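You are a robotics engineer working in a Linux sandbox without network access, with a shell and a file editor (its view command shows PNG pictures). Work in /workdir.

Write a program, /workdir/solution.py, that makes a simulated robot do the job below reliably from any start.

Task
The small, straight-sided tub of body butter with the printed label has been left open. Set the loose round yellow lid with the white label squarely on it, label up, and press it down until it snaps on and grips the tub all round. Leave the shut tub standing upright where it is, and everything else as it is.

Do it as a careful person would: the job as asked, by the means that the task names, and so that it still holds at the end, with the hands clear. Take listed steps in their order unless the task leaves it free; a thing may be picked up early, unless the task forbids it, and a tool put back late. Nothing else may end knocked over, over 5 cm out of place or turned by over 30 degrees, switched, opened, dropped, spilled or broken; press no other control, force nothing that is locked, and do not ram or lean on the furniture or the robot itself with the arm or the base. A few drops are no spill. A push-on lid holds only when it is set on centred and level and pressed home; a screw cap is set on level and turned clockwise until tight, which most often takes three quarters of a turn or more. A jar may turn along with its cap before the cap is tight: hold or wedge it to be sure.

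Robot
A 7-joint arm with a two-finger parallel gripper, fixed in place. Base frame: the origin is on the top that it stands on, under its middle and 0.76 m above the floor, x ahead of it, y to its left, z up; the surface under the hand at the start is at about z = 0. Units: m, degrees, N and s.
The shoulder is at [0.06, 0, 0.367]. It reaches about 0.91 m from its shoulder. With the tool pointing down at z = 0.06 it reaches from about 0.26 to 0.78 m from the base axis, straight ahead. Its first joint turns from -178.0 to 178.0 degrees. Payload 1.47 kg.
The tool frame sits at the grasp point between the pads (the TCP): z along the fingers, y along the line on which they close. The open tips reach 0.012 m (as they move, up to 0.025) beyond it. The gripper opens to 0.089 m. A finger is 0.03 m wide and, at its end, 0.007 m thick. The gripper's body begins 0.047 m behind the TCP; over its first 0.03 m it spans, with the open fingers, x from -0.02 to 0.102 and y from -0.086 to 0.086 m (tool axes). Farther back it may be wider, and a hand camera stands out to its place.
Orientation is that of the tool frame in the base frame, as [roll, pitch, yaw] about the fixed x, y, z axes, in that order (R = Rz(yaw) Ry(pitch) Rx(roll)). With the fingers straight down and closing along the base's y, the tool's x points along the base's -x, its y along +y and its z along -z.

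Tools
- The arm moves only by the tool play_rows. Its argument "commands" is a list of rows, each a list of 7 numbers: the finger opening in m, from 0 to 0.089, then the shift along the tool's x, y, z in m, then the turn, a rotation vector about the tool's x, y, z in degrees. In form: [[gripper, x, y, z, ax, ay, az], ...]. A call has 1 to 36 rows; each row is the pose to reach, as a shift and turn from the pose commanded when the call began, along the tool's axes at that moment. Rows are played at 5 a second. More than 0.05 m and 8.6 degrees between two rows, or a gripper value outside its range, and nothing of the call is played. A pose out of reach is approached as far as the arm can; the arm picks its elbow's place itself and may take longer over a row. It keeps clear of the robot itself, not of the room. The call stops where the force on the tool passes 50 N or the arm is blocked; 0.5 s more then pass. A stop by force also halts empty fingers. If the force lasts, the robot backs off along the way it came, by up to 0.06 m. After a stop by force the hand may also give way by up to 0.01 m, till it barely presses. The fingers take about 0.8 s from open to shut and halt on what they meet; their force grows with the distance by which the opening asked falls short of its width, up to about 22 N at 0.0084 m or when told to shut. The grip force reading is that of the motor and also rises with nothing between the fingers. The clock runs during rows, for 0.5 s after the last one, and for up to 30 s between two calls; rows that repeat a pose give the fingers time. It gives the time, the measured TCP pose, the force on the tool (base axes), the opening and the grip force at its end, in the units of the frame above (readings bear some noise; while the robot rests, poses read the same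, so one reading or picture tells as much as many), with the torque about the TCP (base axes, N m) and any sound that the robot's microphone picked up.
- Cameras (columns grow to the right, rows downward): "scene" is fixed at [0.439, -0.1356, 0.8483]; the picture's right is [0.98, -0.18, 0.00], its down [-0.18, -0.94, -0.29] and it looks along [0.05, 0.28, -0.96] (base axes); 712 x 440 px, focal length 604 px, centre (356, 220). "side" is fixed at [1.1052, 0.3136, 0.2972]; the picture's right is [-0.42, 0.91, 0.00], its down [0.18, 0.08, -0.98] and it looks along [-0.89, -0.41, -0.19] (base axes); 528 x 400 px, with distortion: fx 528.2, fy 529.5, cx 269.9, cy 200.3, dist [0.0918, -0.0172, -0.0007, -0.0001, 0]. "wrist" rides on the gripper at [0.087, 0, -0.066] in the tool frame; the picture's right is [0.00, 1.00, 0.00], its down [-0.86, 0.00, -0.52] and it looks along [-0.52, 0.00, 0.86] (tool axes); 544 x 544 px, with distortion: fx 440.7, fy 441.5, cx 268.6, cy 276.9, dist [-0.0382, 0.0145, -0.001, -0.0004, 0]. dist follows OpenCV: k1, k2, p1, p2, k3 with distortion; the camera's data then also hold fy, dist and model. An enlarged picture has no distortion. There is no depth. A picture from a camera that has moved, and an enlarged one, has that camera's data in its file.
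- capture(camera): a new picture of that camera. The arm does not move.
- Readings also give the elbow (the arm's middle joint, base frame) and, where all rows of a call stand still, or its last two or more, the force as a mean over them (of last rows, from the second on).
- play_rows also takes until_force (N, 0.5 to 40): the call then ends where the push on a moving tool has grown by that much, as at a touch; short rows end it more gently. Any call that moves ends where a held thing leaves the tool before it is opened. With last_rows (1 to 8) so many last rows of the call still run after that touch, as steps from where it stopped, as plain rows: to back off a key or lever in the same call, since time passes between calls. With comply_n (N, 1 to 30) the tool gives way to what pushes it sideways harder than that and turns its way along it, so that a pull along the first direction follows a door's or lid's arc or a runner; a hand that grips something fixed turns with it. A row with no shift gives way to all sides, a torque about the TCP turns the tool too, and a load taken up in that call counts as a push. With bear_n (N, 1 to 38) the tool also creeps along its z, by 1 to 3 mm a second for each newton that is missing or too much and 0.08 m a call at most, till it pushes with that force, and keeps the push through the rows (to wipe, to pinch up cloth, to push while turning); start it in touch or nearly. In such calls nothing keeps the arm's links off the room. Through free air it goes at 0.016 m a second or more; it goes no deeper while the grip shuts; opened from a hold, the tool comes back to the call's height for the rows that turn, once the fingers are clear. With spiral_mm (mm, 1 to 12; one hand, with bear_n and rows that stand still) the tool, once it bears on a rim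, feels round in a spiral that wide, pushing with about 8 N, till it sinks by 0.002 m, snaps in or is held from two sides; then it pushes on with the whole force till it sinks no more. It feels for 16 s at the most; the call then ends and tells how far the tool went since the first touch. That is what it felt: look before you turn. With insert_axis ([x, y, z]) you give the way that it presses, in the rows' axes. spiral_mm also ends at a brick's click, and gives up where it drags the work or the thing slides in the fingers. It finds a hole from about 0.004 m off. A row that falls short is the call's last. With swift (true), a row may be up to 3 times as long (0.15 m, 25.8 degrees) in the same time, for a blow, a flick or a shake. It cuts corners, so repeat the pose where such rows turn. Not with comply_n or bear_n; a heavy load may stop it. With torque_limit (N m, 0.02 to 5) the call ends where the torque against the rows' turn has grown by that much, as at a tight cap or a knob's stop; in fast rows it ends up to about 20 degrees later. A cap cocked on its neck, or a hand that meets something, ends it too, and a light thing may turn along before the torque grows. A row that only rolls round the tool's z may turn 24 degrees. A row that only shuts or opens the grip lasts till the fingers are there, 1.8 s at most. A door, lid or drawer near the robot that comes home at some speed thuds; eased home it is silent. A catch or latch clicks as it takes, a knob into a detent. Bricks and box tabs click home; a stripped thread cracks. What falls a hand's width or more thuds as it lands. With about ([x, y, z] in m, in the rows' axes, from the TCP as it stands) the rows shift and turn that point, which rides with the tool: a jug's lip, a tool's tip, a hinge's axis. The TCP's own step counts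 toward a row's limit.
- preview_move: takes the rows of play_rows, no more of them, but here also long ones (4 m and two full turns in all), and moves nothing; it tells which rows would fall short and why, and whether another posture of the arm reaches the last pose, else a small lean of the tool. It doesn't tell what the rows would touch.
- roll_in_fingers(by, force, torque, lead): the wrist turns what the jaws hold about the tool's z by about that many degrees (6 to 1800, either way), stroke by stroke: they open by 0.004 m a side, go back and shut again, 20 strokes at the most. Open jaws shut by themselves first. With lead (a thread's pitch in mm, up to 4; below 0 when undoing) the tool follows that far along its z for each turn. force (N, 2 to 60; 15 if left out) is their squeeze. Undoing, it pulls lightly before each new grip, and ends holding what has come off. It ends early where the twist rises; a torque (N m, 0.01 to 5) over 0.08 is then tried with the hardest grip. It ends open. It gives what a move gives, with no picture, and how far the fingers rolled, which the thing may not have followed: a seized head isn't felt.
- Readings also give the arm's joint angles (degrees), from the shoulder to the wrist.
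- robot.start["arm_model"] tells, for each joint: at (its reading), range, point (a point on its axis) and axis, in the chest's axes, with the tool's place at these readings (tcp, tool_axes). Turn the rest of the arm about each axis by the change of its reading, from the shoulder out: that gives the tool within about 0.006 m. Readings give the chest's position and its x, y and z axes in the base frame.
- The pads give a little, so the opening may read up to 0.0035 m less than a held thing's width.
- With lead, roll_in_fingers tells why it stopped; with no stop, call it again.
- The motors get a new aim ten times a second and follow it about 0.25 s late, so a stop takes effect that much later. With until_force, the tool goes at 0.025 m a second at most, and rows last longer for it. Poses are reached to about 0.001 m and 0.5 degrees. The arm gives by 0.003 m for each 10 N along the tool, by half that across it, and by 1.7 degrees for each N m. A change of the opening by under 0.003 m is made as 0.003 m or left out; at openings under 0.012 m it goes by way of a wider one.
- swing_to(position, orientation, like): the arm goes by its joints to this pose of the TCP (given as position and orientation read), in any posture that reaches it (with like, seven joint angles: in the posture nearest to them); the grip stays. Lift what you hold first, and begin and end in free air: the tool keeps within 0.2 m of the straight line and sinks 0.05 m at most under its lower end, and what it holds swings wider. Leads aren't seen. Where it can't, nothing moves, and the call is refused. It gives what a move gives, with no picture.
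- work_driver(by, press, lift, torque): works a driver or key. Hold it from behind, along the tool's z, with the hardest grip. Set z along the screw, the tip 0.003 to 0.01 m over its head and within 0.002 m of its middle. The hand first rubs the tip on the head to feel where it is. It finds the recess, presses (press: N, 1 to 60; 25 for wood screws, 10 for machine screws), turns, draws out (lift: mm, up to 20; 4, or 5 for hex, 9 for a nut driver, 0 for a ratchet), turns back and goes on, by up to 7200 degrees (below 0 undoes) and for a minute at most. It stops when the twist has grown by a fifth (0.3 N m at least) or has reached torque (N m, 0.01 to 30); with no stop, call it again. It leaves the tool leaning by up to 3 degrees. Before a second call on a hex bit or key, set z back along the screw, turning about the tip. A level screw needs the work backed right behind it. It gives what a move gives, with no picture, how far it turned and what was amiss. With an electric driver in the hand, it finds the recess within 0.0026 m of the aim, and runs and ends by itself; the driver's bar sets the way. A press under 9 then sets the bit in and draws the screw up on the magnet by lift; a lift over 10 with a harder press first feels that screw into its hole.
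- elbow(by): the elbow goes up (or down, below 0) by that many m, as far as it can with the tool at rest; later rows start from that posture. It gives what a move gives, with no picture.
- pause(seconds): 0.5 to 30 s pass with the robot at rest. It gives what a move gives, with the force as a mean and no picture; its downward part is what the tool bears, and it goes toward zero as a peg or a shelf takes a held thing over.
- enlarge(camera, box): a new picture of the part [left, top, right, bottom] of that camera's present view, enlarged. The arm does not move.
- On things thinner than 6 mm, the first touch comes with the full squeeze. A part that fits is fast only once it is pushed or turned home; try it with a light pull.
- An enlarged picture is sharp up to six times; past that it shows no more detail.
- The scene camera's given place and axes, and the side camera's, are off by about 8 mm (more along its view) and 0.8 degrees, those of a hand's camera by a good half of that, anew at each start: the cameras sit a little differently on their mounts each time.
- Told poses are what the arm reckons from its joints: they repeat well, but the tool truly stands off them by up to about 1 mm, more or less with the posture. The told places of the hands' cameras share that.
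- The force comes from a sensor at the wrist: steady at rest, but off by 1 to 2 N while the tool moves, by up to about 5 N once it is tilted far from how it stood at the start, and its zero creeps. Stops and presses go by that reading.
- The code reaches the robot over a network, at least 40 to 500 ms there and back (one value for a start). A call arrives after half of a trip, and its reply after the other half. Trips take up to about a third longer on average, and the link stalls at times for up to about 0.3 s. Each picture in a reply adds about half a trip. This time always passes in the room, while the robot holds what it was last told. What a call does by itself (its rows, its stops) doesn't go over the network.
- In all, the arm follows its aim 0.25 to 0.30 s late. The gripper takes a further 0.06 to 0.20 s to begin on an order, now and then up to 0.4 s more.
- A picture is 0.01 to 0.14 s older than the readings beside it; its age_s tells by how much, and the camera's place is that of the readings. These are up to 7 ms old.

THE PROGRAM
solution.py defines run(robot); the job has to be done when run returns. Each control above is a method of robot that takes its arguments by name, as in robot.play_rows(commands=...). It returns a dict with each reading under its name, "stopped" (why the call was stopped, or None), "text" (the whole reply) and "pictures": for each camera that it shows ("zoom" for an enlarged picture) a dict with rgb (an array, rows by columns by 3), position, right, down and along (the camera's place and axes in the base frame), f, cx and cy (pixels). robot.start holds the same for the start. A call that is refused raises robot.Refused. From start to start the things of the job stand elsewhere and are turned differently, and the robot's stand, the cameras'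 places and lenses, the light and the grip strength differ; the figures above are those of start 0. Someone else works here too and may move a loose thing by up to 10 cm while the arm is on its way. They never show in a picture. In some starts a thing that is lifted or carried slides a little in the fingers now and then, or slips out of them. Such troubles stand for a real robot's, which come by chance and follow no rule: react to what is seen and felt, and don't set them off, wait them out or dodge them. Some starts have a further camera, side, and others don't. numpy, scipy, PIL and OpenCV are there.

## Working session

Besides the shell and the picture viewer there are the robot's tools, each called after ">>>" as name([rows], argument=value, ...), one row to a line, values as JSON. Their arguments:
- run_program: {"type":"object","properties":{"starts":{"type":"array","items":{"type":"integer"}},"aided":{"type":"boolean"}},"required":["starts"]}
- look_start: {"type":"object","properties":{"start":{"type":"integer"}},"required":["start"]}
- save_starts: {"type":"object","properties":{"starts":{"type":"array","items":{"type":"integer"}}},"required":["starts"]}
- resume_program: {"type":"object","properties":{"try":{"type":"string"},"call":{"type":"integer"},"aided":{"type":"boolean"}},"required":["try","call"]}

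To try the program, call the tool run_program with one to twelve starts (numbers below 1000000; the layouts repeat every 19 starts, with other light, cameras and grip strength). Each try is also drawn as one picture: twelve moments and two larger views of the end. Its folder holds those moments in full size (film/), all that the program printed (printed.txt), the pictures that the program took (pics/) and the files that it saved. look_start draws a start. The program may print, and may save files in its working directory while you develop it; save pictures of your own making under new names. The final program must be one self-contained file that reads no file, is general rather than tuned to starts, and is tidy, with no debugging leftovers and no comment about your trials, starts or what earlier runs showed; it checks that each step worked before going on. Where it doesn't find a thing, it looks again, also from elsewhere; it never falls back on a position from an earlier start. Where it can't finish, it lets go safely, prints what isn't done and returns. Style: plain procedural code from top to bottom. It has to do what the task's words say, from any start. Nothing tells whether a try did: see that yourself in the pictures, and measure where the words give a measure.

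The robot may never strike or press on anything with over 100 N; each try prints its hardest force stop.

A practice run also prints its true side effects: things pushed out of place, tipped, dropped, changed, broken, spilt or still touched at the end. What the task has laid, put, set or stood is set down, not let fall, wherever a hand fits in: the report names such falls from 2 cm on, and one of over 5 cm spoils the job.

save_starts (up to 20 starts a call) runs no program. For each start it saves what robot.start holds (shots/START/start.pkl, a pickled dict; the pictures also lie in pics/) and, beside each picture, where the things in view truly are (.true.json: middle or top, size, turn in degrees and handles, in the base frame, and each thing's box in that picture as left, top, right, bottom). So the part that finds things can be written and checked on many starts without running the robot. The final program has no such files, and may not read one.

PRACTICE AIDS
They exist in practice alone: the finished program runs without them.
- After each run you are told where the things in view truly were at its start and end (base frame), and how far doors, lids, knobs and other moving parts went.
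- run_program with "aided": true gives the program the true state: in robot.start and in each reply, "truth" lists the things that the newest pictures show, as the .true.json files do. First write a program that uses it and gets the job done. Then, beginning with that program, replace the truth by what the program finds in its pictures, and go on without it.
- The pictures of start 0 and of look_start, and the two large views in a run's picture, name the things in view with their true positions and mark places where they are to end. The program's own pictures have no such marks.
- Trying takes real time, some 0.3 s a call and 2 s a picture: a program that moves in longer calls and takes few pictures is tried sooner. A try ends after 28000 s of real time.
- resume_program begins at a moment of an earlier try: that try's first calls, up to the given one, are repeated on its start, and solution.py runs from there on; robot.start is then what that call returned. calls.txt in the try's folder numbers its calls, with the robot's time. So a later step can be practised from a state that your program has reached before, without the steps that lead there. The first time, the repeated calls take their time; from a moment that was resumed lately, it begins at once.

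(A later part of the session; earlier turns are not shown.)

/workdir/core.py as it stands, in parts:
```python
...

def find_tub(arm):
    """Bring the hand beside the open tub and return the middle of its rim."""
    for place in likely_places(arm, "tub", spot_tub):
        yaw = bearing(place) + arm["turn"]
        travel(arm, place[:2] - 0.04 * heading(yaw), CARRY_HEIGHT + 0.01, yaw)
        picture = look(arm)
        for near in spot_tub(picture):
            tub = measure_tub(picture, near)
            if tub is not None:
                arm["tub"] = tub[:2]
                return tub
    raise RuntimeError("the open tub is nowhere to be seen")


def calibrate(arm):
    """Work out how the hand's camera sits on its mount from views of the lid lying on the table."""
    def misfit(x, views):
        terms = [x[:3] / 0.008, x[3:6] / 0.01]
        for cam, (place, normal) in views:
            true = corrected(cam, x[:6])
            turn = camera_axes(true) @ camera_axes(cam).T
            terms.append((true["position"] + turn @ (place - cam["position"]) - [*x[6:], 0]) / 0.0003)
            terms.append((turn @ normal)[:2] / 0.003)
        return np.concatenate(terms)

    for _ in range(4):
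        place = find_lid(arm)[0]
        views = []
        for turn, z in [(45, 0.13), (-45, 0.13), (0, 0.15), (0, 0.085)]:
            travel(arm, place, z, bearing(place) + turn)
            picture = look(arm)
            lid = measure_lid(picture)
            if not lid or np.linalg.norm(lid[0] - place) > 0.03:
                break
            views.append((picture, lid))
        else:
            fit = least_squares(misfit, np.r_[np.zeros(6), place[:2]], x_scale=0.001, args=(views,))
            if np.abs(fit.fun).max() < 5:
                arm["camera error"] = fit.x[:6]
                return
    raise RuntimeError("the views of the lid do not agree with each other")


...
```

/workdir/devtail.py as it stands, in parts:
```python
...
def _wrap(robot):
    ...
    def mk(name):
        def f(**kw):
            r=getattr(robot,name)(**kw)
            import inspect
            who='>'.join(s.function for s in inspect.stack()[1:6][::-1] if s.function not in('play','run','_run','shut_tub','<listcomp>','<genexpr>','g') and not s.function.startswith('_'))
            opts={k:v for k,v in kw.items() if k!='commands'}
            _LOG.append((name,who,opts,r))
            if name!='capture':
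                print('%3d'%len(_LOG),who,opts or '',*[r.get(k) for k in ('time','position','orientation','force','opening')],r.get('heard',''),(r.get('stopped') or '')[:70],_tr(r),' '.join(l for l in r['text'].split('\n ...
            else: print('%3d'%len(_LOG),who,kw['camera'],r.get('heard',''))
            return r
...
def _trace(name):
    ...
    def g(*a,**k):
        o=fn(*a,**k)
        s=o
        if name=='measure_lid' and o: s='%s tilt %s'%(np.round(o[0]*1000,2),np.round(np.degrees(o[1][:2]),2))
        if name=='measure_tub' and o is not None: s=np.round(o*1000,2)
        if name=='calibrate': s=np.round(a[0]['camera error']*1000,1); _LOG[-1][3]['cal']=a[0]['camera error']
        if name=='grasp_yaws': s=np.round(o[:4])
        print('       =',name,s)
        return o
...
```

View /workdir/pics/ov.png

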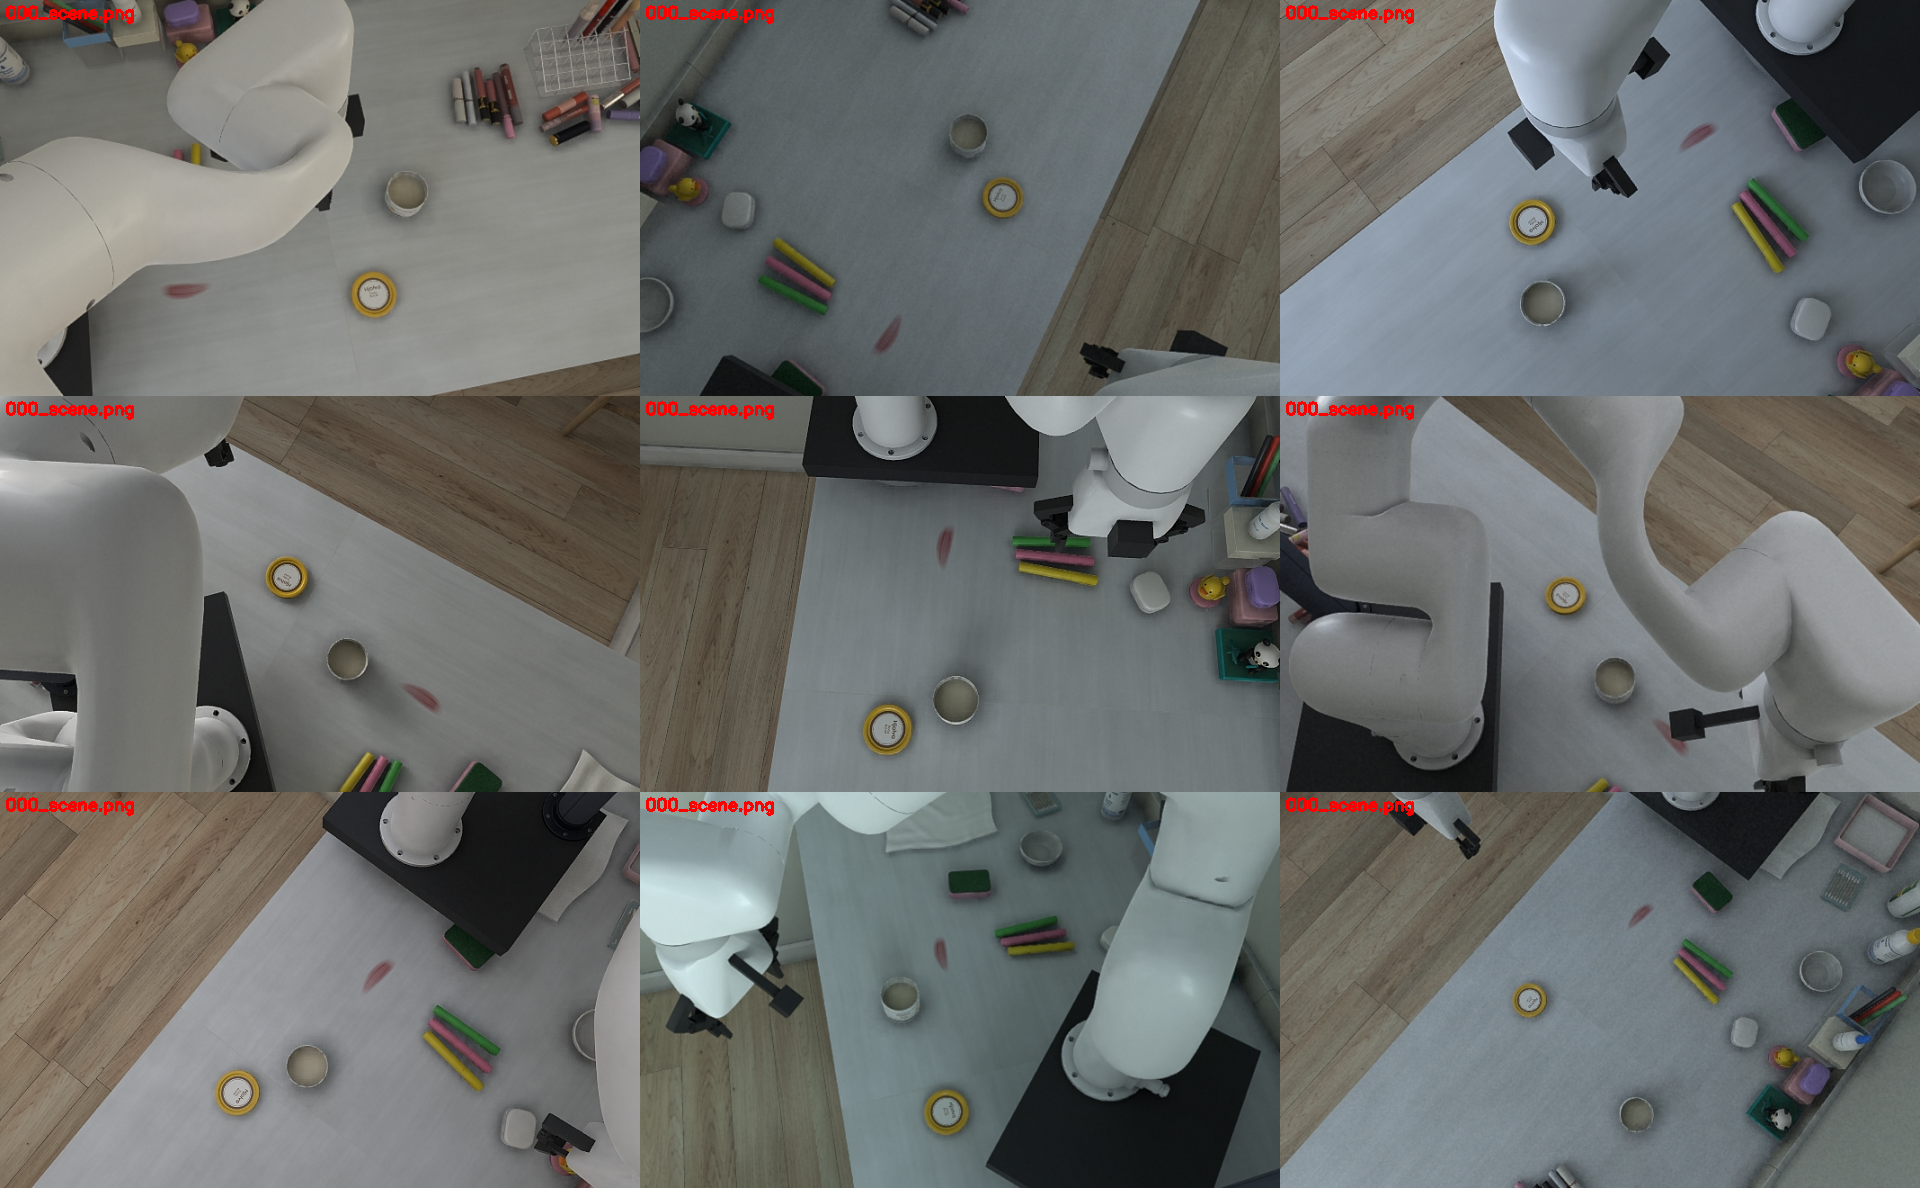

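```bash
cd /workdir && python3 - <<'E'
s=open('core.py').read()
s=s.replace("""    find_tub(arm)
    calibrate(arm)
    force = 22""","""    calibrate(arm)
    find_tub(arm)
    force = 22""")
open('core.py','w').write(s)
d=open('devtail.py').read()
d=d.replace("print('%3d'%len(_LOG),who,opts or ''","_p('%3d'%len(_LOG),who,opts or ''").replace("else: print('%3d'","else: _p('%3d'").replace("print('       =',name,s)","_p('       =',name,s)")
d=d.replace("_LOG=[]","_LOG=[]\n_F=open('trace.txt','w')\ndef _p(*a): print(*a,file=_F,flush=True)")
open('devtail.py','w').write(d)
E
cat core.py devtail.py > solution.py
```

```text
(no output)
```

>>> run_program(starts=[2], aided=true)

```text
start 2: the program ran to its end; ended at 96 s after 70 calls; force stops 0; side effects: none; picture: runs/010_start2/film.png
truly, at the start (base frame, m): body butter middle [0.612, 0.077, 0.025], turned 112.0 degrees; lid middle [0.55, -0.03, 0.005], turned 0.0 degrees; highlighter middle [0.3, 0.206, 0.008], turned 172.0 degrees; highlighter middle [0.274, 0.2, 0.008], turned 177.0 degrees; highlighter middle [0.248, 0.194, 0.008], turned -178.0 degrees; yellow highlighter cap middle [0.307, 0.251, 0.007], turned 172.0 degrees; pink highlighter cap middle [0.277, 0.246, 0.007], turned 177.0 degrees; green highlighter cap middle [0.247, 0.24, 0.007], turned -178.0 degrees; sponge middle [0.13, 0.12, 0.013]
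truly, at the end (base frame, m): body butter middle [0.615, 0.077, 0.025], turned 112.0 degrees; lid middle [0.615, 0.077, 0.048], turned 17.0 degrees; crusted cream lip oil cap middle [0.765, 0.259, 0.008], turned 171.0 degrees; highlighter middle [0.3, 0.206, 0.008], turned 172.0 degrees; yellow highlighter cap middle [0.307, 0.251, 0.007], turned 172.0 degrees; highlighter middle [0.274, 0.2, 0.008], turned 177.0 degrees; pink highlighter cap middle [0.277, 0.246, 0.007], turned 177.0 degrees; highlighter middle [0.248, 0.194, 0.008], turned -178.0 degrees; white earphone case lid middle [0.325, 0.35, 0.021], turned to -0.0 degrees (shut 0.0, open 115.0); white earphone case middle [0.325, 0.35, 0.007], turned 25.0 degrees; green highlighter cap middle [0.247, 0.24, 0.007], turned -178.0 degrees
truly, parts that move: white earphone case lid turns from 0 (shut) to 115 (open) degrees: -0 at the start, -0 to -0 on the way, -0 at the end
pressed with 21 N: the lid sank by 1.6 mm, heard: snap
light pull: the lid bears 1.8 N
Done: the lid is snapped onto the tub.
```

```bash
cd /workdir && ls runs/010_start2; cut -c1-230 runs/010_start2/trace.txt
```

```text
calls.txt
film
film.png
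log.pkl
pics
printed.txt
solution.py
trace.txt
  1 calibrate>find_lid>likely_places>look scene 
  2 calibrate>find_lid>likely_places>look wrist 
       = spot_lid [array([ 0.552, -0.04 ])]
  3 calibrate>find_lid>travel>go  4.1 [0.5072, -0.0293, 0.2254] [-179.7, -0.1, 88.1] [-0.2, 0.0, 0.1] 0.0888   b[0.612, 0.077, 0.025]/0 l[0.55, -0.03, 0.005]/0 
  4 calibrate>find_lid>travel>go  7.7 [0.552, -0.0395, 0.1703] [-180.0, -0.2, -4.1] [-0.1, -0.1, 0.2] 0.0888   b[0.612, 0.077, 0.025]/0 l[0.55, -0.03, 0.005]/0 
  5 calibrate>find_lid>look wrist 
       = measure_lid [553.77 -33.66  -1.21] tilt [-1.05  0.82]
  6 calibrate>travel>go  10.2 [0.5541, -0.0339, 0.1302] [-180.0, 0.0, 41.2] [-0.2, -0.2, 0.0] 0.0888   b[0.612, 0.077, 0.025]/0 l[0.55, -0.03, 0.005]/0 
  7 calibrate>look wrist 
       = measure_lid [553.91 -31.08  -1.69] tilt [-0.72  0.33]
  8 calibrate>travel>go  13.9 [0.5536, -0.0336, 0.1302] [-179.9, 0.0, -48.2] [0.0, -0.4, 0.0] 0.0888   b[0.612, 0.077, 0.025]/0 l[0.55, -0.03, 0.005]/0 
  9 calibrate>look wrist 
       = measure_lid [550.56 -34.19  -1.44] tilt [-0.34  0.78]
 10 calibrate>travel>go  16.5 [0.5542, -0.0337, 0.1493] [179.9, -0.1, -3.6] [-0.1, -0.2, 0.1] 0.0888   b[0.612, 0.077, 0.025]/0 l[0.55, -0.03, 0.005]/0 
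 11 calibrate>look wrist 
       = measure_lid [553.37 -33.59  -1.49] tilt [-0.44  0.47]
 12 calibrate>travel>go  18.4 [0.5532, -0.0334, 0.0854] [179.9, 0.1, -3.6] [-0.1, -0.2, -0.1] 0.0888   b[0.612, 0.077, 0.025]/0 l[0.55, -0.03, 0.005]/0 
 13 calibrate>look wrist 
       = measure_lid [552.48 -33.04  -1.5 ] tilt [-0.59  0.44]
       = calibrate [-0.7  0.8 -0.3 -9.6 -6.8 -3.9]
 14 find_tub>likely_places>look scene 
 15 find_tub>likely_places>look wrist 
       = spot_tub [array([0.624, 0.068])]
 16 find_tub>travel>rise_to>go  20.7 [0.5538, -0.0339, 0.1149] [179.9, 0.1, -3.6] [0.0, -0.1, 0.0] 0.0888   b[0.612, 0.077, 0.025]/0 l[0.55, -0.03, 0.005]/0 
 17 find_tub>travel>go  22.7 [0.5834, 0.0642, 0.1254] [-180.0, 0.1, 6.1] [-0.3, 0.0, 0.1] 0.0888   b[0.612, 0.077, 0.025]/0 l[0.55, -0.03, 0.005]/0 
 18 find_tub>look wrist 
       = spot_tub [array([0.618, 0.07 ])]
       = measure_tub [613.09  75.82  49.  ]
 19 find_lid>travel>go  24.9 [0.5546, -0.0342, 0.1694] [179.9, -0.3, -3.2] [0.0, 0.0, 0.0] 0.0888   b[0.612, 0.077, 0.025]/0 l[0.55, -0.03, 0.005]/0 
 20 find_lid>look wrist 
       = measure_lid [ 5.5082e+02 -3.0850e+01  1.8000e-01] tilt [-0.14 -0.19]
 21 pick_lid>look wrist 
       = grasp_yaws [-3. 12. 27. 42.]
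 22 pick_lid>straddle_lid>travel>go  26.9 [0.5501, -0.0309, 0.0951] [-179.9, 0.1, -3.2] [-0.1, 0.0, 0.1] 0.0888   b[0.612, 0.077, 0.025]/0 l[0.55, -0.03, 0.005]/0 
 23 pick_lid>straddle_lid>look wrist 
       = measure_lid [ 5.5094e+02 -3.0940e+01  1.7000e-01] tilt [-0.23 -0.03]
 24 pick_lid>straddle_lid>go  29.2 [0.5506, -0.0308, 0.0346] [-179.9, 0.1, -3.2] [0.2, 0.0, 0.1] 0.0888   b[0.612, 0.077, 0.025]/0 l[0.55, -0.03, 0.005]/0 
 25 pick_lid>straddle_lid>feel_down {'until_force': 3} 32.0 [0.551, -0.0303, 0.0189] [-179.9, 0.1, -3.2] [-0.1, -0.3, 0.0] 0.0888   b[0.612, 0.077, 0.025]/0 l[0.55, -0.03, 0.005]/0 
 26 pick_lid>straddle_lid>go  33.4 [0.5508, -0.0316, 0.0188] [-179.8, 0.1, -3.2] [-0.2, -0.1, 0.0] 0.0888   b[0.612, 0.077, 0.025]/0 l[0.55, -0.03, 0.005]/0 
 27 pick_lid>straddle_lid>look wrist 
       = measure_lid [ 5.5099e+02 -3.1160e+01  1.6000e-01] tilt [-0.07 -0.02]
 28 pick_lid>set_grip  34.9 [0.5509, -0.0318, 0.0191] [-179.9, 0.1, -3.2] [0.1, -0.6, 0.7] 0.072   b[0.612, 0.077, 0.025]/0 l[0.55, -0.031, 0.005]/0 
 29 pick_lid>rise_to>go  37.5 [0.5504, -0.0312, 0.1146] [-179.9, 0.1, -3.2] [0.0, -0.2, -0.1] 0.072   b[0.612, 0.077, 0.025]/0 l[0.55, -0.03, 0.1]/0 
 30 set_lid_on>find_tub>travel>go  39.5 [0.574, 0.0711, 0.1259] [179.9, 0.0, 6.9] [0.0, 0.0, -0.1] 0.0708   b[0.612, 0.077, 0.025]/0 l[0.573, 0.072, 0.112]/0 
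 31 set_lid_on>find_tub>look wrist 
       = spot_tub [array([0.618, 0.076])]
       = measure_tub [612.91  75.59  49.  ]
 32 set_lid_on>look wrist 
       = measure_lid [573.9   70.72 106.84] tilt [-0.3   0.25]
       = measure_tub [612.98  75.59  49.  ]
 33 set_lid_on>go_exactly>go  41.8 [0.6126, 0.0761, 0.1022] [-179.9, 0.2, 6.8] [-0.1, -0.1, -0.1] 0.0708   b[0.612, 0.077, 0.025]/0 l[0.612, 0.077, 0.088]/0 
 34 set_lid_on>go_exactly>go  43.2 [0.6136, 0.0755, 0.1032] [-179.9, 0.2, 6.9] [-0.1, 0.0, -0.1] 0.0708   b[0.612, 0.077, 0.025]/0 l[0.613, 0.076, 0.089]/0 
 35 set_lid_on>go_exactly>go  44.6 [0.6135, 0.0757, 0.1031] [-179.5, 0.5, 6.9] [-0.1, -0.1, 0.0] 0.0708   b[0.612, 0.077, 0.025]/0 l[0.612, 0.077, 0.089]/0 
 36 set_lid_on>go_exactly>go  46.0 [0.6127, 0.0763, 0.103] [-179.9, 0.2, 6.9] [-0.2, -0.2, -0.1] 0.0708   b[0.612, 0.077, 0.025]/0 l[0.612, 0.077, 0.089]/0 
 37 set_lid_on>go_exactly>go  47.4 [0.6135, 0.0759, 0.1039] [-179.9, 0.2, 6.9] [0.0, -0.3, -0.1] 0.0708   b[0.612, 0.077, 0.025]/0 l[0.612, 0.077, 0.09]/0 
 38 set_lid_on>look wrist 
       = measure_lid [613.29  75.53  84.94] tilt [-0.06  0.1 ]
       = measure_tub [613.18  75.82  49.  ]
 39 set_lid_on>go_exactly>go  48.9 [0.6134, 0.076, 0.1026] [-179.9, 0.2, 6.9] [-0.1, 0.0, -0.1] 0.0708   b[0.612, 0.077, 0.025]/0 l[0.612, 0.077, 0.088]/0 
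 40 set_lid_on>look wrist 
       = measure_lid [613.02  75.73  83.68] tilt [-0.04  0.11]
       = measure_tub [613.02  75.95  49.  ]
 41 set_lid_on>go_exactly>go  50.9 [0.6132, 0.0761, 0.0716] [-179.6, 0.1, 6.9] [-0.2, -0.2, 0.1] 0.0708   b[0.612, 0.077, 0.025]/0 l[0.612, 0.077, 0.057]/0 
 42 set_lid_on>feel_down {'until_force': 3} 53.1 [0.6133, 0.076, 0.0637] [-179.6, 0.1, 6.9] [-0.3, 0.0, 1.0] 0.0708  stopped in row 8: the force on the tool changed by as much as was aske b[0.612, 0.077, 0.025]/0 l[0.612, 0.077, 0
 43 set_lid_on>look wrist 
       = measure_lid [613.47  75.82  45.1 ] tilt [-0.13 -0.21]
 44 set_grip  54.6 [0.6133, 0.076, 0.0637] [-179.6, 0.1, 6.9] [-0.2, 0.1, 0.1] 0.0888   b[0.612, 0.077, 0.025]/0 l[0.612, 0.077, 0.049]/0 
 45 find_lid>travel>rise_to>go  56.6 [0.6134, 0.0758, 0.1152] [-179.6, 0.1, 6.9] [-0.2, 0.1, 0.1] 0.0888   b[0.612, 0.077, 0.025]/0 l[0.612, 0.077, 0.049]/0 
 46 find_lid>travel>go  58.2 [0.613, 0.0759, 0.1699] [180.0, 0.2, 6.9] [-0.2, -0.1, 0.1] 0.0888   b[0.612, 0.077, 0.025]/0 l[0.612, 0.077, 0.049]/0 
 47 find_lid>look wrist 
       = measure_lid [613.44  75.96  45.05] tilt [-0.28 -0.04]
 48 press_lid>set_grip  60.1 [0.6131, 0.0759, 0.1698] [180.0, 0.2, 6.9] [-0.1, -0.3, 0.0] 0.0   b[0.612, 0.077, 0.025]/0 l[0.612, 0.077, 0.049]/0 
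 49 press_lid>go_exactly>go  62.5 [0.6132, 0.0762, 0.088] [180.0, 0.2, 6.9] [0.0, -0.2, 0.2] 0.0   b[0.612, 0.077, 0.025]/0 l[0.612, 0.077, 0.049]/0 
 50 press_lid>go_exactly>go  63.9 [0.6132, 0.0763, 0.088] [180.0, 0.2, 6.9] [-0.2, -0.4, 0.1] 0.0   b[0.612, 0.077, 0.025]/0 l[0.612, 0.077, 0.049]/0 
 51 press_lid>go_exactly>go  65.3 [0.6139, 0.0759, 0.0883] [180.0, -0.5, 6.9] [-0.3, -0.2, -0.1] 0.0   b[0.612, 0.077, 0.025]/0 l[0.612, 0.077, 0.049]/0 
 52 press_lid>go_exactly>go  66.7 [0.6136, 0.0762, 0.0884] [180.0, 0.2, 6.9] [0.1, -0.1, 0.0] 0.0   b[0.612, 0.077, 0.025]/0 l[0.612, 0.077, 0.049]/0 
 53 press_lid>feel_down {'until_force': 3} 68.8 [0.6138, 0.0759, 0.0791] [180.0, 0.2, 6.9] [-0.3, 0.0, 0.8] 0.0  stopped in row 8: the force on the tool changed by as much as was aske b[0.612, 0.077, 0.025]/0 l[0.612, 0.077, 0.049
 54 press_lid {'bear_n': 22} 71.8 [0.6174, 0.077, 0.0775] [179.9, -0.2, 7.0] [-5.6, -1.4, 20.9] 0.0 snap  b[0.616, 0.078, 0.025]/0 l[0.616, 0.078, 0.048]/0 
 55 press_lid>go  74.2 [0.61, 0.0745, 0.1075] [180.0, 0.2, 6.9] [0.0, 0.0, 0.1] 0.0   b[0.614, 0.077, 0.025]/0 l[0.614, 0.077, 0.048]/0 
 56 press_lid>set_grip  76.0 [0.6101, 0.0745, 0.1074] [180.0, 0.2, 6.9] [-0.1, -0.1, 0.1] 0.0888   b[0.614, 0.077, 0.025]/0 l[0.614, 0.077, 0.048]/0 
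 57 lid_holds>look wrist 
       = measure_lid [614.66  76.41  43.62] tilt [-0.06 -0.02]
 58 lid_holds>straddle_lid>travel>go  77.5 [0.6142, 0.0763, 0.095] [180.0, 0.2, 6.9] [-0.3, 0.0, 0.2] 0.0888   b[0.614, 0.077, 0.025]/0 l[0.614, 0.077, 0.048]/0 
 59 lid_holds>straddle_lid>look wrist 
       = measure_lid [614.76  76.45  43.81] tilt [-0.14 -0.04]
 60 lid_holds>straddle_lid>go  79.2 [0.6147, 0.0769, 0.078] [180.0, 0.2, 6.9] [0.0, -0.2, 0.2] 0.0888   b[0.614, 0.077, 0.025]/0 l[0.614, 0.077, 0.048]/0 
 61 lid_holds>straddle_lid>feel_down {'until_force': 3} 82.0 [0.6153, 0.0774, 0.0628] [180.0, 0.2, 6.9] [-0.1, 0.0, 0.1] 0.0888   b[0.614, 0.077, 0.025]/0 l[0.614, 0.077, 0.048]/0 
 62 lid_holds>straddle_lid>go  83.4 [0.6146, 0.0763, 0.0631] [180.0, 0.2, 6.9] [-0.2, -0.1, 0.1] 0.0888   b[0.614, 0.077, 0.025]/0 l[0.614, 0.077, 0.048]/0 
 63 lid_holds>straddle_lid>look wrist 
       = measure_lid [614.66  76.31  43.86] tilt [-0.14 -0.  ]
 64 lid_holds>upward_force {'seconds': 1.0} 85.1 [0.6146, 0.0763, 0.0631] [180.0, 0.2, 6.9] [-0.1, -0.1, 0.2] 0.0888   b[0.614, 0.077, 0.025]/0 l[0.614, 0.077, 0.048]/0 
 65 lid_holds>set_grip  86.5 [0.6144, 0.0763, 0.063] [-179.7, -0.1, 6.9] [-0.6, 0.2, 0.1] 0.0708   b[0.614, 0.077, 0.025]/0 l[0.614, 0.077, 0.048]/0 
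 66 lid_holds>go  88.2 [0.6139, 0.0761, 0.066] [-179.7, -0.2, 6.9] [-0.1, 0.1, -1.6] 0.0708   b[0.614, 0.077, 0.028]/0 l[0.614, 0.077, 0.051]/0 
 67 lid_holds>upward_force {'seconds': 1.0} 89.8 [0.6138, 0.0761, 0.0664] [-179.6, -0.2, 6.9] [-0.2, -0.1, -1.8] 0.0708   b[0.613, 0.077, 0.028]/0 l[0.613, 0.077, 0.052]/0 
 68 lid_holds>go  91.4 [0.6155, 0.0761, 0.0629] [-179.7, -0.2, 6.9] [-0.3, -0.1, -1.5] 0.0708   b[0.615, 0.077, 0.025]/0 l[0.615, 0.077, 0.048]/0 
 69 lid_holds>set_grip  92.8 [0.6153, 0.0762, 0.064] [-179.7, -0.2, 6.9] [-0.2, -0.1, 0.0] 0.0888   b[0.615, 0.077, 0.025]/0 l[0.615, 0.077, 0.048]/0 
 70 let_go>rise_to>go  95.6 [0.6152, 0.0762, 0.1693] [-179.7, -0.2, 6.9] [-0.1, -0.1, 0.1] 0.0888   b[0.615, 0.077, 0.025]/0 l[0.615, 0.077, 0.048]/0 
```

View /workdir/runs/010_start2/film.png

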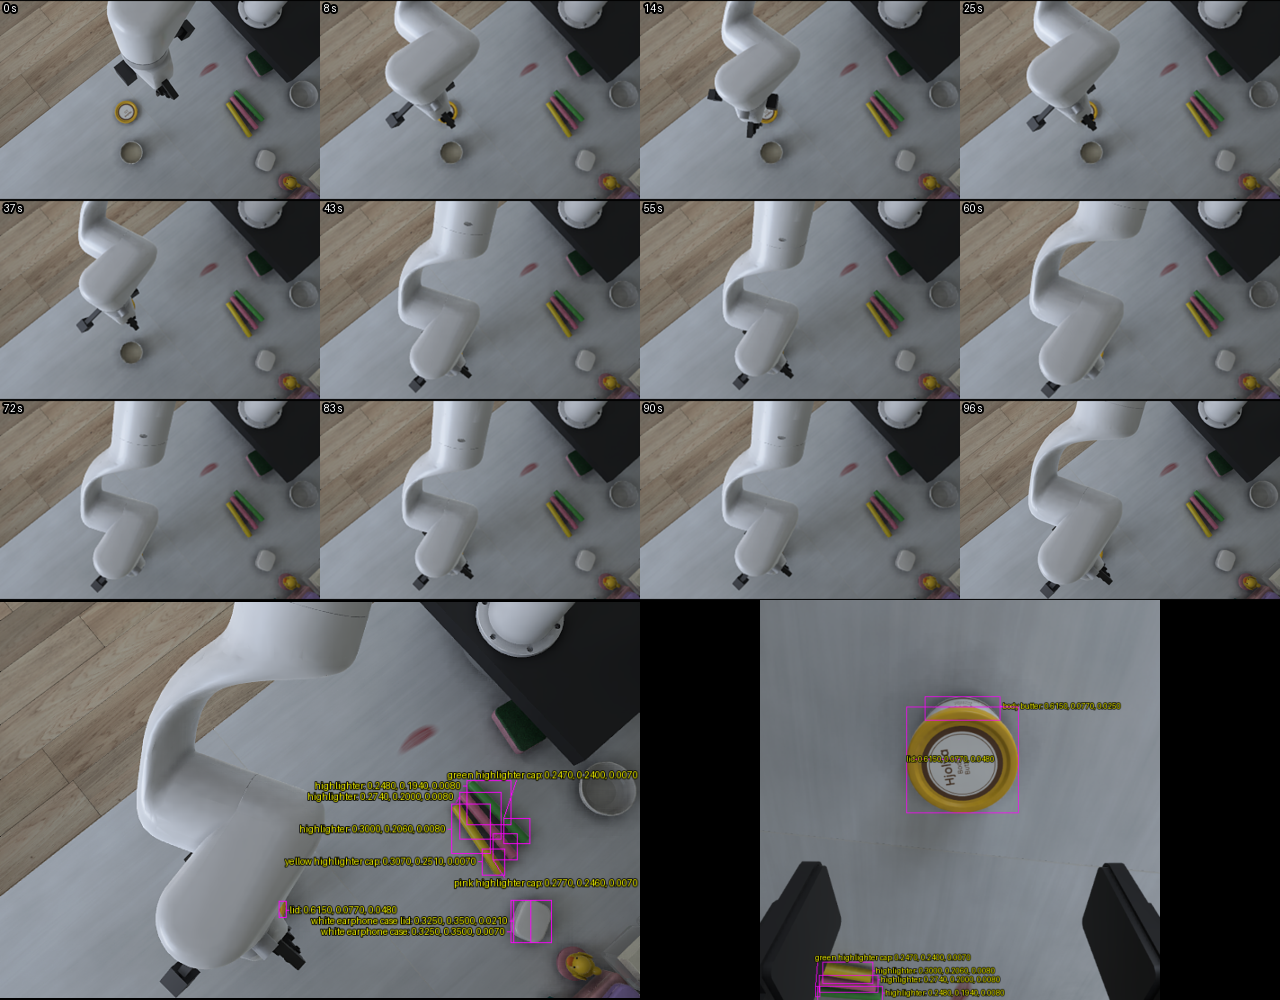

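>>> run_program(starts=[3,4,5,6,7,8,9,10], aided=true)

```text
start 3: the program ran to its end; ended at 121 s after 73 calls; force stops 0; side effects: none; picture: runs/011_start3/film.png
truly, at the start (base frame, m): body butter middle [0.469, 0.278, 0.025], turned 43.0 degrees; lid middle [0.55, 0.02, 0.005], turned 0.0 degrees
truly, at the end (base frame, m): body butter middle [0.471, 0.278, 0.025], turned 43.0 degrees; lid middle [0.471, 0.278, 0.048], turned 23.0 degrees; yellow highlighter cap middle [0.307, 0.301, 0.007], turned 172.0 degrees; highlighter middle [0.3, 0.256, 0.008], turned 172.0 degrees; white earphone case lid middle [0.325, 0.4, 0.021], turned to -0.0 degrees (shut 0.0, open 115.0); white earphone case middle [0.325, 0.4, 0.007], turned 25.0 degrees; pink highlighter cap middle [0.277, 0.296, 0.007], turned 177.0 degrees; highlighter middle [0.274, 0.25, 0.008], turned 177.0 degrees; green highlighter cap middle [0.247, 0.29, 0.007], turned -178.0 degrees; highlighter middle [0.248, 0.244, 0.008], turned -178.0 degrees; yellow duck figure middle [0.317, 0.488, 0.028], turned 30.0 degrees; small white dish middle [0.177, 0.33, 0.015], turned 0.0 degrees; cream pot lid middle [0.243, 0.538, 0.075], turned 0.0 degrees; cream-collared pot middle [0.243, 0.538, 0.038], turned 0.0 degrees; sponge middle [0.13, 0.17, 0.013]; pink-cap lip gloss cap middle [0.84, 0.284, 0.007], turned 176.0 degrees
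truly, parts that move: white earphone case lid turns from 0 (shut) to 115 (open) degrees: -0 at the start, -0 to -0 on the way, -0 at the end
pressed with 21 N: the lid sank by 1.7 mm, heard: snap
light pull: the lid bears 1.8 N
Done: the lid is snapped onto the tub.

start 4: the program ran to its end; ended at 113 s after 70 calls; force stops 0; side effects: none; picture: runs/011_start4/film.png
truly, at the start (base frame, m): body butter middle [0.428, 0.126, 0.025], turned 68.0 degrees; highlighter middle [0.3, 0.256, 0.008], turned 172.0 degrees; yellow highlighter cap middle [0.307, 0.301, 0.007], turned 172.0 degrees; lid middle [0.55, 0.02, 0.005], turned 0.0 degrees; highlighter middle [0.274, 0.25, 0.008], turned 177.0 degrees; pink highlighter cap middle [0.277, 0.296, 0.007], turned 177.0 degrees; white earphone case lid middle [0.325, 0.4, 0.021], turned to -0.0 degrees (shut 0.0, open 115.0); highlighter middle [0.248, 0.244, 0.008], turned -178.0 degrees; white earphone case middle [0.325, 0.4, 0.007], turned 25.0 degrees; green highlighter cap middle [0.247, 0.29, 0.007], turned -178.0 degrees; crusted cream lip oil cap middle [0.765, 0.309, 0.008], turned 171.0 degrees; crusted white lip tint cap middle [0.784, 0.311, 0.006], turned 172.0 degrees; crusted cream lip oil middle [0.769, 0.333, 0.008], turned 171.0 degrees; yellow duck figure middle [0.317, 0.488, 0.028], turned 30.0 degrees; panda figure middle [0.413, 0.539, 0.039], turned 0.0 degrees; crusted white lip tint middle [0.788, 0.337, 0.006], turned 172.0 degrees
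truly, at the end (base frame, m): body butter middle [0.429, 0.126, 0.025], turned 68.0 degrees; lid middle [0.429, 0.126, 0.048], turned 15.0 degrees; highlighter middle [0.3, 0.256, 0.008], turned 172.0 degrees; highlighter middle [0.274, 0.25, 0.008], turned 177.0 degrees; highlighter middle [0.248, 0.244, 0.008], turned -178.0 degrees; yellow highlighter cap middle [0.307, 0.301, 0.007], turned 172.0 degrees; pink highlighter cap middle [0.277, 0.296, 0.007], turned 177.0 degrees; green highlighter cap middle [0.247, 0.29, 0.007], turned -178.0 degrees; white earphone case lid middle [0.325, 0.4, 0.021], turned to -0.0 degrees (shut 0.0, open 115.0); white earphone case middle [0.325, 0.4, 0.007], turned 25.0 degrees; sponge middle [0.13, 0.17, 0.013]; yellow duck figure middle [0.317, 0.488, 0.028], turned 30.0 degrees; crusted cream lip oil cap middle [0.765, 0.309, 0.008], turned 171.0 degrees; crusted white lip tint cap middle [0.784, 0.311, 0.006], turned 172.0 degrees; crusted cream lip oil middle [0.769, 0.333, 0.008], turned 171.0 degrees; panda figure middle [0.413, 0.539, 0.039], turned 0.0 degrees
truly, parts that move: white earphone case lid turns from 0 (shut) to 115 (open) degrees: -0 at the start, -0 to -0 on the way, -0 at the end; lilac pill case lid turns from 0 (shut) to 115 (open) degrees: -0 at the start, -0 to -0 on the way, -0 at the end
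pressed with 23 N: the lid sank by 1.9 mm, heard: snap
light pull: the lid bears 2.0 N
Done: the lid is snapped onto the tub.

start 5: the program ran to its end; ended at 92 s after 63 calls; force stops 0; side effects: none; picture: runs/011_start5/film.png
truly, at the start (base frame, m): body butter middle [0.569, 0.156, 0.025], turned -166.0 degrees; highlighter middle [0.25, 0.256, 0.008], turned 172.0 degrees; highlighter middle [0.224, 0.25, 0.008], turned 177.0 degrees; highlighter middle [0.198, 0.244, 0.008], turned -178.0 degrees; yellow highlighter cap middle [0.257, 0.301, 0.007], turned 172.0 degrees; lid middle [0.5, 0.02, 0.005], turned 0.0 degrees; pink highlighter cap middle [0.227, 0.296, 0.007], turned 177.0 degrees; green highlighter cap middle [0.197, 0.29, 0.007], turned -178.0 degrees; white earphone case lid middle [0.275, 0.4, 0.021], turned to -0.0 degrees (shut 0.0, open 115.0); sponge middle [0.08, 0.17, 0.013]; white earphone case middle [0.275, 0.4, 0.007], turned 25.0 degrees; small white dish middle [0.121, 0.33, 0.015], turned 0.0 degrees
truly, at the end (base frame, m): body butter middle [0.57, 0.157, 0.025], turned -166.0 degrees; lid middle [0.57, 0.157, 0.048], turned 13.0 degrees; long red black-cap lip gloss cap middle [0.758, 0.315, 0.008], turned 173.0 degrees; crusted cream lip oil middle [0.719, 0.333, 0.008], turned 171.0 degrees; short pink black-cap lip gloss cap middle [0.772, 0.298, 0.008], turned 173.0 degrees; pink-cap lip gloss cap middle [0.79, 0.284, 0.007], turned 176.0 degrees; crusted white lip tint middle [0.738, 0.337, 0.006], turned 172.0 degrees; frosted-cap lip tint cap middle [0.808, 0.303, 0.009], turned 176.0 degrees; short pink black-cap lip gloss middle [0.775, 0.322, 0.008], turned 173.0 degrees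; long red black-cap lip gloss middle [0.761, 0.34, 0.008], turned 173.0 degrees; pink-cap lip gloss middle [0.792, 0.312, 0.007], turned 176.0 degrees; frosted-cap lip tint middle [0.81, 0.327, 0.009], turned 176.0 degrees; black lipstick middle [0.865, 0.218, 0.01], turned -76.0 degrees; flower-cap lip gloss cap middle [0.877, 0.25, 0.007], turned 106.0 degrees; highlighter middle [0.25, 0.256, 0.008], turned 172.0 degrees; coral and pink lip tint middle [0.885, 0.27, 0.008], turned -71.0 degrees
truly, parts that move: white earphone case lid turns from 0 (shut) to 115 (open) degrees: -0 at the start, -0 to -0 on the way, -0 at the end
pressed with 22 N: the lid sank by 1.9 mm, heard: snap
light pull: the lid bears 1.7 N
Done: the lid is snapped onto the tub.

start 6: the program ran to its end; ended at 114 s after 71 calls; force stops 0; side effects: none; picture: runs/011_start6/film.png
truly, at the start (base frame, m): body butter middle [0.59, 0.264, 0.025], turned 145.0 degrees; lid middle [0.55, -0.03, 0.005], turned 0.0 degrees; highlighter middle [0.3, 0.206, 0.008], turned 172.0 degrees; yellow highlighter cap middle [0.307, 0.251, 0.007], turned 172.0 degrees; highlighter middle [0.274, 0.2, 0.008], turned 177.0 degrees; pink highlighter cap middle [0.277, 0.246, 0.007], turned 177.0 degrees; highlighter middle [0.248, 0.194, 0.008], turned -178.0 degrees; white earphone case lid middle [0.325, 0.35, 0.021], turned to -0.0 degrees (shut 0.0, open 115.0); green highlighter cap middle [0.247, 0.24, 0.007], turned -178.0 degrees; crusted cream lip oil cap middle [0.765, 0.259, 0.008], turned 171.0 degrees; white earphone case middle [0.325, 0.35, 0.007], turned 25.0 degrees; crusted white lip tint cap middle [0.784, 0.261, 0.006], turned 172.0 degrees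; crusted cream lip oil middle [0.769, 0.283, 0.008], turned 171.0 degrees; long red black-cap lip gloss cap middle [0.808, 0.265, 0.008], turned 173.0 degrees; crusted white lip tint middle [0.788, 0.287, 0.006], turned 172.0 degrees; short pink black-cap lip gloss cap middle [0.822, 0.248, 0.008], turned 173.0 degrees
truly, at the end (base frame, m): body butter middle [0.589, 0.264, 0.025], turned 145.0 degrees; lid middle [0.589, 0.264, 0.048], turned 34.0 degrees; crusted cream lip oil cap middle [0.765, 0.259, 0.008], turned 171.0 degrees; crusted cream lip oil middle [0.769, 0.283, 0.008], turned 171.0 degrees; crusted white lip tint cap middle [0.784, 0.261, 0.006], turned 172.0 degrees; crusted white lip tint middle [0.788, 0.287, 0.006], turned 172.0 degrees; long red black-cap lip gloss cap middle [0.808, 0.265, 0.008], turned 173.0 degrees; long red black-cap lip gloss middle [0.811, 0.29, 0.008], turned 173.0 degrees; short pink black-cap lip gloss cap middle [0.822, 0.248, 0.008], turned 173.0 degrees; short pink black-cap lip gloss middle [0.825, 0.272, 0.008], turned 173.0 degrees; pink-cap lip gloss middle [0.842, 0.262, 0.007], turned 176.0 degrees; pink-cap lip gloss cap middle [0.84, 0.234, 0.007], turned 176.0 degrees; frosted-cap lip tint cap middle [0.858, 0.253, 0.009], turned 176.0 degrees; white earphone case lid middle [0.325, 0.35, 0.021], turned to -0.0 degrees (shut 0.0, open 115.0); panda figure middle [0.413, 0.489, 0.039], turned 0.0 degrees; white earphone case middle [0.325, 0.35, 0.007], turned 25.0 degrees
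truly, parts that move: white earphone case lid turns from 0 (shut) to 115 (open) degrees: -0 at the start, -0 to -0 on the way, -0 at the end
pressed with 22 N: the lid sank by 1.7 mm, heard: snap
light pull: the lid bears 2.1 N
Done: the lid is snapped onto the tub.

start 7: the program ran to its end; ended at 110 s after 78 calls; force stops 0; side effects: none; picture: runs/011_start7/film.png
truly, at the start (base frame, m): body butter middle [0.291, 0.074, 0.025], turned -58.0 degrees; lid middle [0.233, 0.233, 0.005], turned 135.0 degrees; black lipstick middle [-0.165, 0.352, 0.01], turned 59.0 degrees
truly, at the end (base frame, m): body butter middle [0.293, 0.075, 0.025], turned -59.0 degrees; lid middle [0.293, 0.075, 0.048], turned 96.0 degrees; highlighter middle [0.243, -0.11, 0.008], turned -53.0 degrees; highlighter middle [0.266, -0.125, 0.008], turned -48.0 degrees; highlighter middle [0.288, -0.139, 0.008], turned -43.0 degrees; yellow highlighter cap middle [0.207, -0.137, 0.007], turned -53.0 degrees; pink highlighter cap middle [0.231, -0.155, 0.007], turned -48.0 degrees; green highlighter cap middle [0.257, -0.172, 0.007], turned -43.0 degrees; sponge middle [0.424, -0.17, 0.013]; white earphone case lid middle [0.124, -0.194, 0.021], turned to -0.0 degrees (shut 0.0, open 115.0); white earphone case middle [0.124, -0.194, 0.007], turned 160.0 degrees; yellow duck figure middle [0.067, -0.262, 0.028], turned 165.0 degrees
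truly, parts that move: white earphone case lid turns from 0 (shut) to 115 (open) degrees: -0 at the start, -0 to -0 on the way, -0 at the end
pressed with 5 N: the lid sank by 1.2 mm, heard: snap
light pull: the lid bears 1.8 N
Done: the lid is snapped onto the tub.

start 8: the program ran to its end; ended at 138 s after 75 calls; force stops 0; side effects: none; picture: runs/011_start8/film.png
truly, at the start (base frame, m): body butter middle [0.457, 0.115, 0.025], turned 44.0 degrees; yellow highlighter cap middle [0.257, 0.301, 0.007], turned 172.0 degrees; highlighter middle [0.25, 0.256, 0.008], turned 172.0 degrees; pink highlighter cap middle [0.227, 0.296, 0.007], turned 177.0 degrees; highlighter middle [0.224, 0.25, 0.008], turned 177.0 degrees; green highlighter cap middle [0.197, 0.29, 0.007], turned -178.0 degrees; highlighter middle [0.198, 0.244, 0.008], turned -178.0 degrees; white earphone case lid middle [0.275, 0.4, 0.021], turned to -0.0 degrees (shut 0.0, open 115.0); white earphone case middle [0.275, 0.4, 0.007], turned 25.0 degrees; glue bottle cap middle [0.193, 0.538, 0.164], turned 20.0 degrees; yellow duck figure middle [0.267, 0.488, 0.028], turned 30.0 degrees; glue bottle middle [0.193, 0.538, 0.125], turned 20.0 degrees; sponge middle [0.08, 0.17, 0.013]; cream pot lid middle [0.193, 0.538, 0.075], turned 0.0 degrees; lilac pill case lid middle [0.272, 0.548, 0.062], turned to -0.0 degrees (shut 0.0, open 115.0); small white dish middle [0.08, 0.381, 0.015], turned 0.0 degrees
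truly, at the end (base frame, m): body butter middle [0.459, 0.115, 0.025], turned 44.0 degrees; lid middle [0.459, 0.115, 0.048], turned 13.0 degrees; highlighter middle [0.25, 0.256, 0.008], turned 172.0 degrees; highlighter middle [0.224, 0.25, 0.008], turned 177.0 degrees; yellow highlighter cap middle [0.257, 0.301, 0.007], turned 172.0 degrees; highlighter middle [0.198, 0.244, 0.008], turned -178.0 degrees; pink highlighter cap middle [0.227, 0.296, 0.007], turned 177.0 degrees; green highlighter cap middle [0.197, 0.29, 0.007], turned -178.0 degrees; white earphone case lid middle [0.275, 0.4, 0.021], turned to -0.0 degrees (shut 0.0, open 115.0); white earphone case middle [0.275, 0.4, 0.007], turned 25.0 degrees; sponge middle [0.08, 0.17, 0.013]; yellow duck figure middle [0.267, 0.488, 0.028], turned 30.0 degrees
truly, parts that move: white earphone case lid turns from 0 (shut) to 115 (open) degrees: -0 at the start, -0 to -0 on the way, -0 at the end; lilac pill case lid turns from 0 (shut) to 115 (open) degrees: -0 at the start, -0 to -0 on the way, -0 at the end
pressed with 22 N: the lid sank by 1.5 mm, heard: snap
light pull: the lid bears 1.8 N
Done: the lid is snapped onto the tub.

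start 9: the program ran to its end; ended at 107 s after 75 calls; force stops 1, the hardest at 58 N; side effects: none; picture: runs/011_start9/film.png
truly, at the start (base frame, m): body butter middle [0.31, 0.071, 0.025], turned 98.0 degrees; sponge middle [0.424, -0.17, 0.013]; highlighter middle [0.288, -0.139, 0.008], turned -43.0 degrees; highlighter middle [0.266, -0.125, 0.008], turned -48.0 degrees; highlighter middle [0.243, -0.11, 0.008], turned -53.0 degrees; green highlighter cap middle [0.257, -0.172, 0.007], turned -43.0 degrees; pink highlighter cap middle [0.231, -0.155, 0.007], turned -48.0 degrees; yellow highlighter cap middle [0.207, -0.137, 0.007], turned -53.0 degrees; face cloth middle [0.603, -0.326, 0.003], its own corners [[0.777, -0.321, 0.007], [0.613, -0.16, 0.003], [0.445, -0.326, 0.004], [0.61, -0.487, 0.003]], 100% lying open; small white dish middle [0.271, -0.323, 0.015], turned 135.0 degrees; white earphone case lid middle [0.124, -0.194, 0.021], turned to -0.0 degrees (shut 0.0, open 115.0); white earphone case middle [0.124, -0.194, 0.007], turned 160.0 degrees
truly, at the end (base frame, m): body butter middle [0.31, 0.071, 0.025], turned 98.0 degrees; lid middle [0.31, 0.071, 0.048], turned 105.0 degrees; highlighter middle [0.243, -0.11, 0.008], turned -53.0 degrees; highlighter middle [0.266, -0.125, 0.008], turned -48.0 degrees; highlighter middle [0.288, -0.139, 0.008], turned -43.0 degrees; yellow highlighter cap middle [0.207, -0.137, 0.007], turned -53.0 degrees; pink highlighter cap middle [0.231, -0.155, 0.007], turned -48.0 degrees; green highlighter cap middle [0.257, -0.172, 0.007], turned -43.0 degrees; sponge middle [0.424, -0.17, 0.013]; white earphone case lid middle [0.124, -0.194, 0.021], turned to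 -0.0 degrees (shut 0.0, open 115.0); white earphone case middle [0.124, -0.194, 0.007], turned 160.0 degrees; small white dish middle [0.271, -0.323, 0.015], turned 135.0 degrees; yellow duck figure middle [0.067, -0.262, 0.028], turned 165.0 degrees
truly, parts that move: white earphone case lid turns from 0 (shut) to 115 (open) degrees: -0 at the start, -0 to -0 on the way, -0 at the end; lilac pill case lid turns from 0 (shut) to 115 (open) degrees: -0 at the start, -0 to -0 on the way, -0 at the end
pressed with 1 N: the lid sank by 1.2 mm, heard: nothing
light pull: the lid bears 1.7 N
Done: the lid is snapped onto the tub.

start 10: the program ran to its end; ended at 258 s after 195 calls; force stops 0; side effects: none; picture: runs/011_start10/film.png
truly, at the start (base frame, m): body butter middle [0.451, 0.083, 0.025], turned 113.0 degrees; glue bottle cap middle [0.243, 0.538, 0.164], turned 20.0 degrees; glue bottle middle [0.243, 0.538, 0.125], turned 20.0 degrees; white earphone case lid middle [0.325, 0.4, 0.021], turned to -0.0 degrees (shut 0.0, open 115.0); lilac pill case lid middle [0.322, 0.548, 0.062], turned to -0.0 degrees (shut 0.0, open 115.0); cream pot lid middle [0.243, 0.538, 0.075], turned 0.0 degrees; white earphone case middle [0.325, 0.4, 0.007], turned 25.0 degrees; yellow duck figure middle [0.317, 0.488, 0.028], turned 30.0 degrees; lilac pill case middle [0.322, 0.548, 0.049], turned 6.0 degrees; yellow highlighter cap middle [0.307, 0.301, 0.007], turned 172.0 degrees; pink keepsake box lid middle [0.327, 0.548, 0.038], turned to -0.0 degrees (shut 0.0, open 115.0); pink highlighter cap middle [0.277, 0.296, 0.007], turned 177.0 degrees; green highlighter cap middle [0.247, 0.29, 0.007], turned -178.0 degrees; highlighter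 middle [0.3, 0.256, 0.008], turned 172.0 degrees; panda figure middle [0.413, 0.539, 0.039], turned 0.0 degrees; cream-collared pot middle [0.243, 0.538, 0.038], turned 0.0 degrees
truly, at the end (base frame, m): body butter middle [0.453, 0.084, 0.025], turned 113.0 degrees; lid middle [0.453, 0.084, 0.048], turned 14.0 degrees; highlighter middle [0.3, 0.256, 0.008], turned 172.0 degrees; highlighter middle [0.274, 0.25, 0.008], turned 177.0 degrees; highlighter middle [0.248, 0.244, 0.008], turned -178.0 degrees; yellow highlighter cap middle [0.307, 0.301, 0.007], turned 172.0 degrees; pink highlighter cap middle [0.277, 0.296, 0.007], turned 177.0 degrees; green highlighter cap middle [0.247, 0.29, 0.007], turned -178.0 degrees; sponge middle [0.13, 0.17, 0.013]; white earphone case lid middle [0.325, 0.4, 0.021], turned to -0.0 degrees (shut 0.0, open 115.0); white earphone case middle [0.325, 0.4, 0.007], turned 25.0 degrees
truly, parts that move: white earphone case lid turns from 0 (shut) to 115 (open) degrees: -0 at the start, -0 to -0 on the way, -0 at the end; lilac pill case lid turns from 0 (shut) to 115 (open) degrees: -0 at the start, -0 to -0 on the way, -0 at the end; pink keepsake box lid turns from 0 (shut) to 115 (open) degrees: -0 at the start, -0 to -0 on the way, -0 at the end
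pressed with 21 N: the lid sank by 1.8 mm, heard: snap
light pull: the lid bears 1.4 N
Done: the lid is snapped onto the tub.
```

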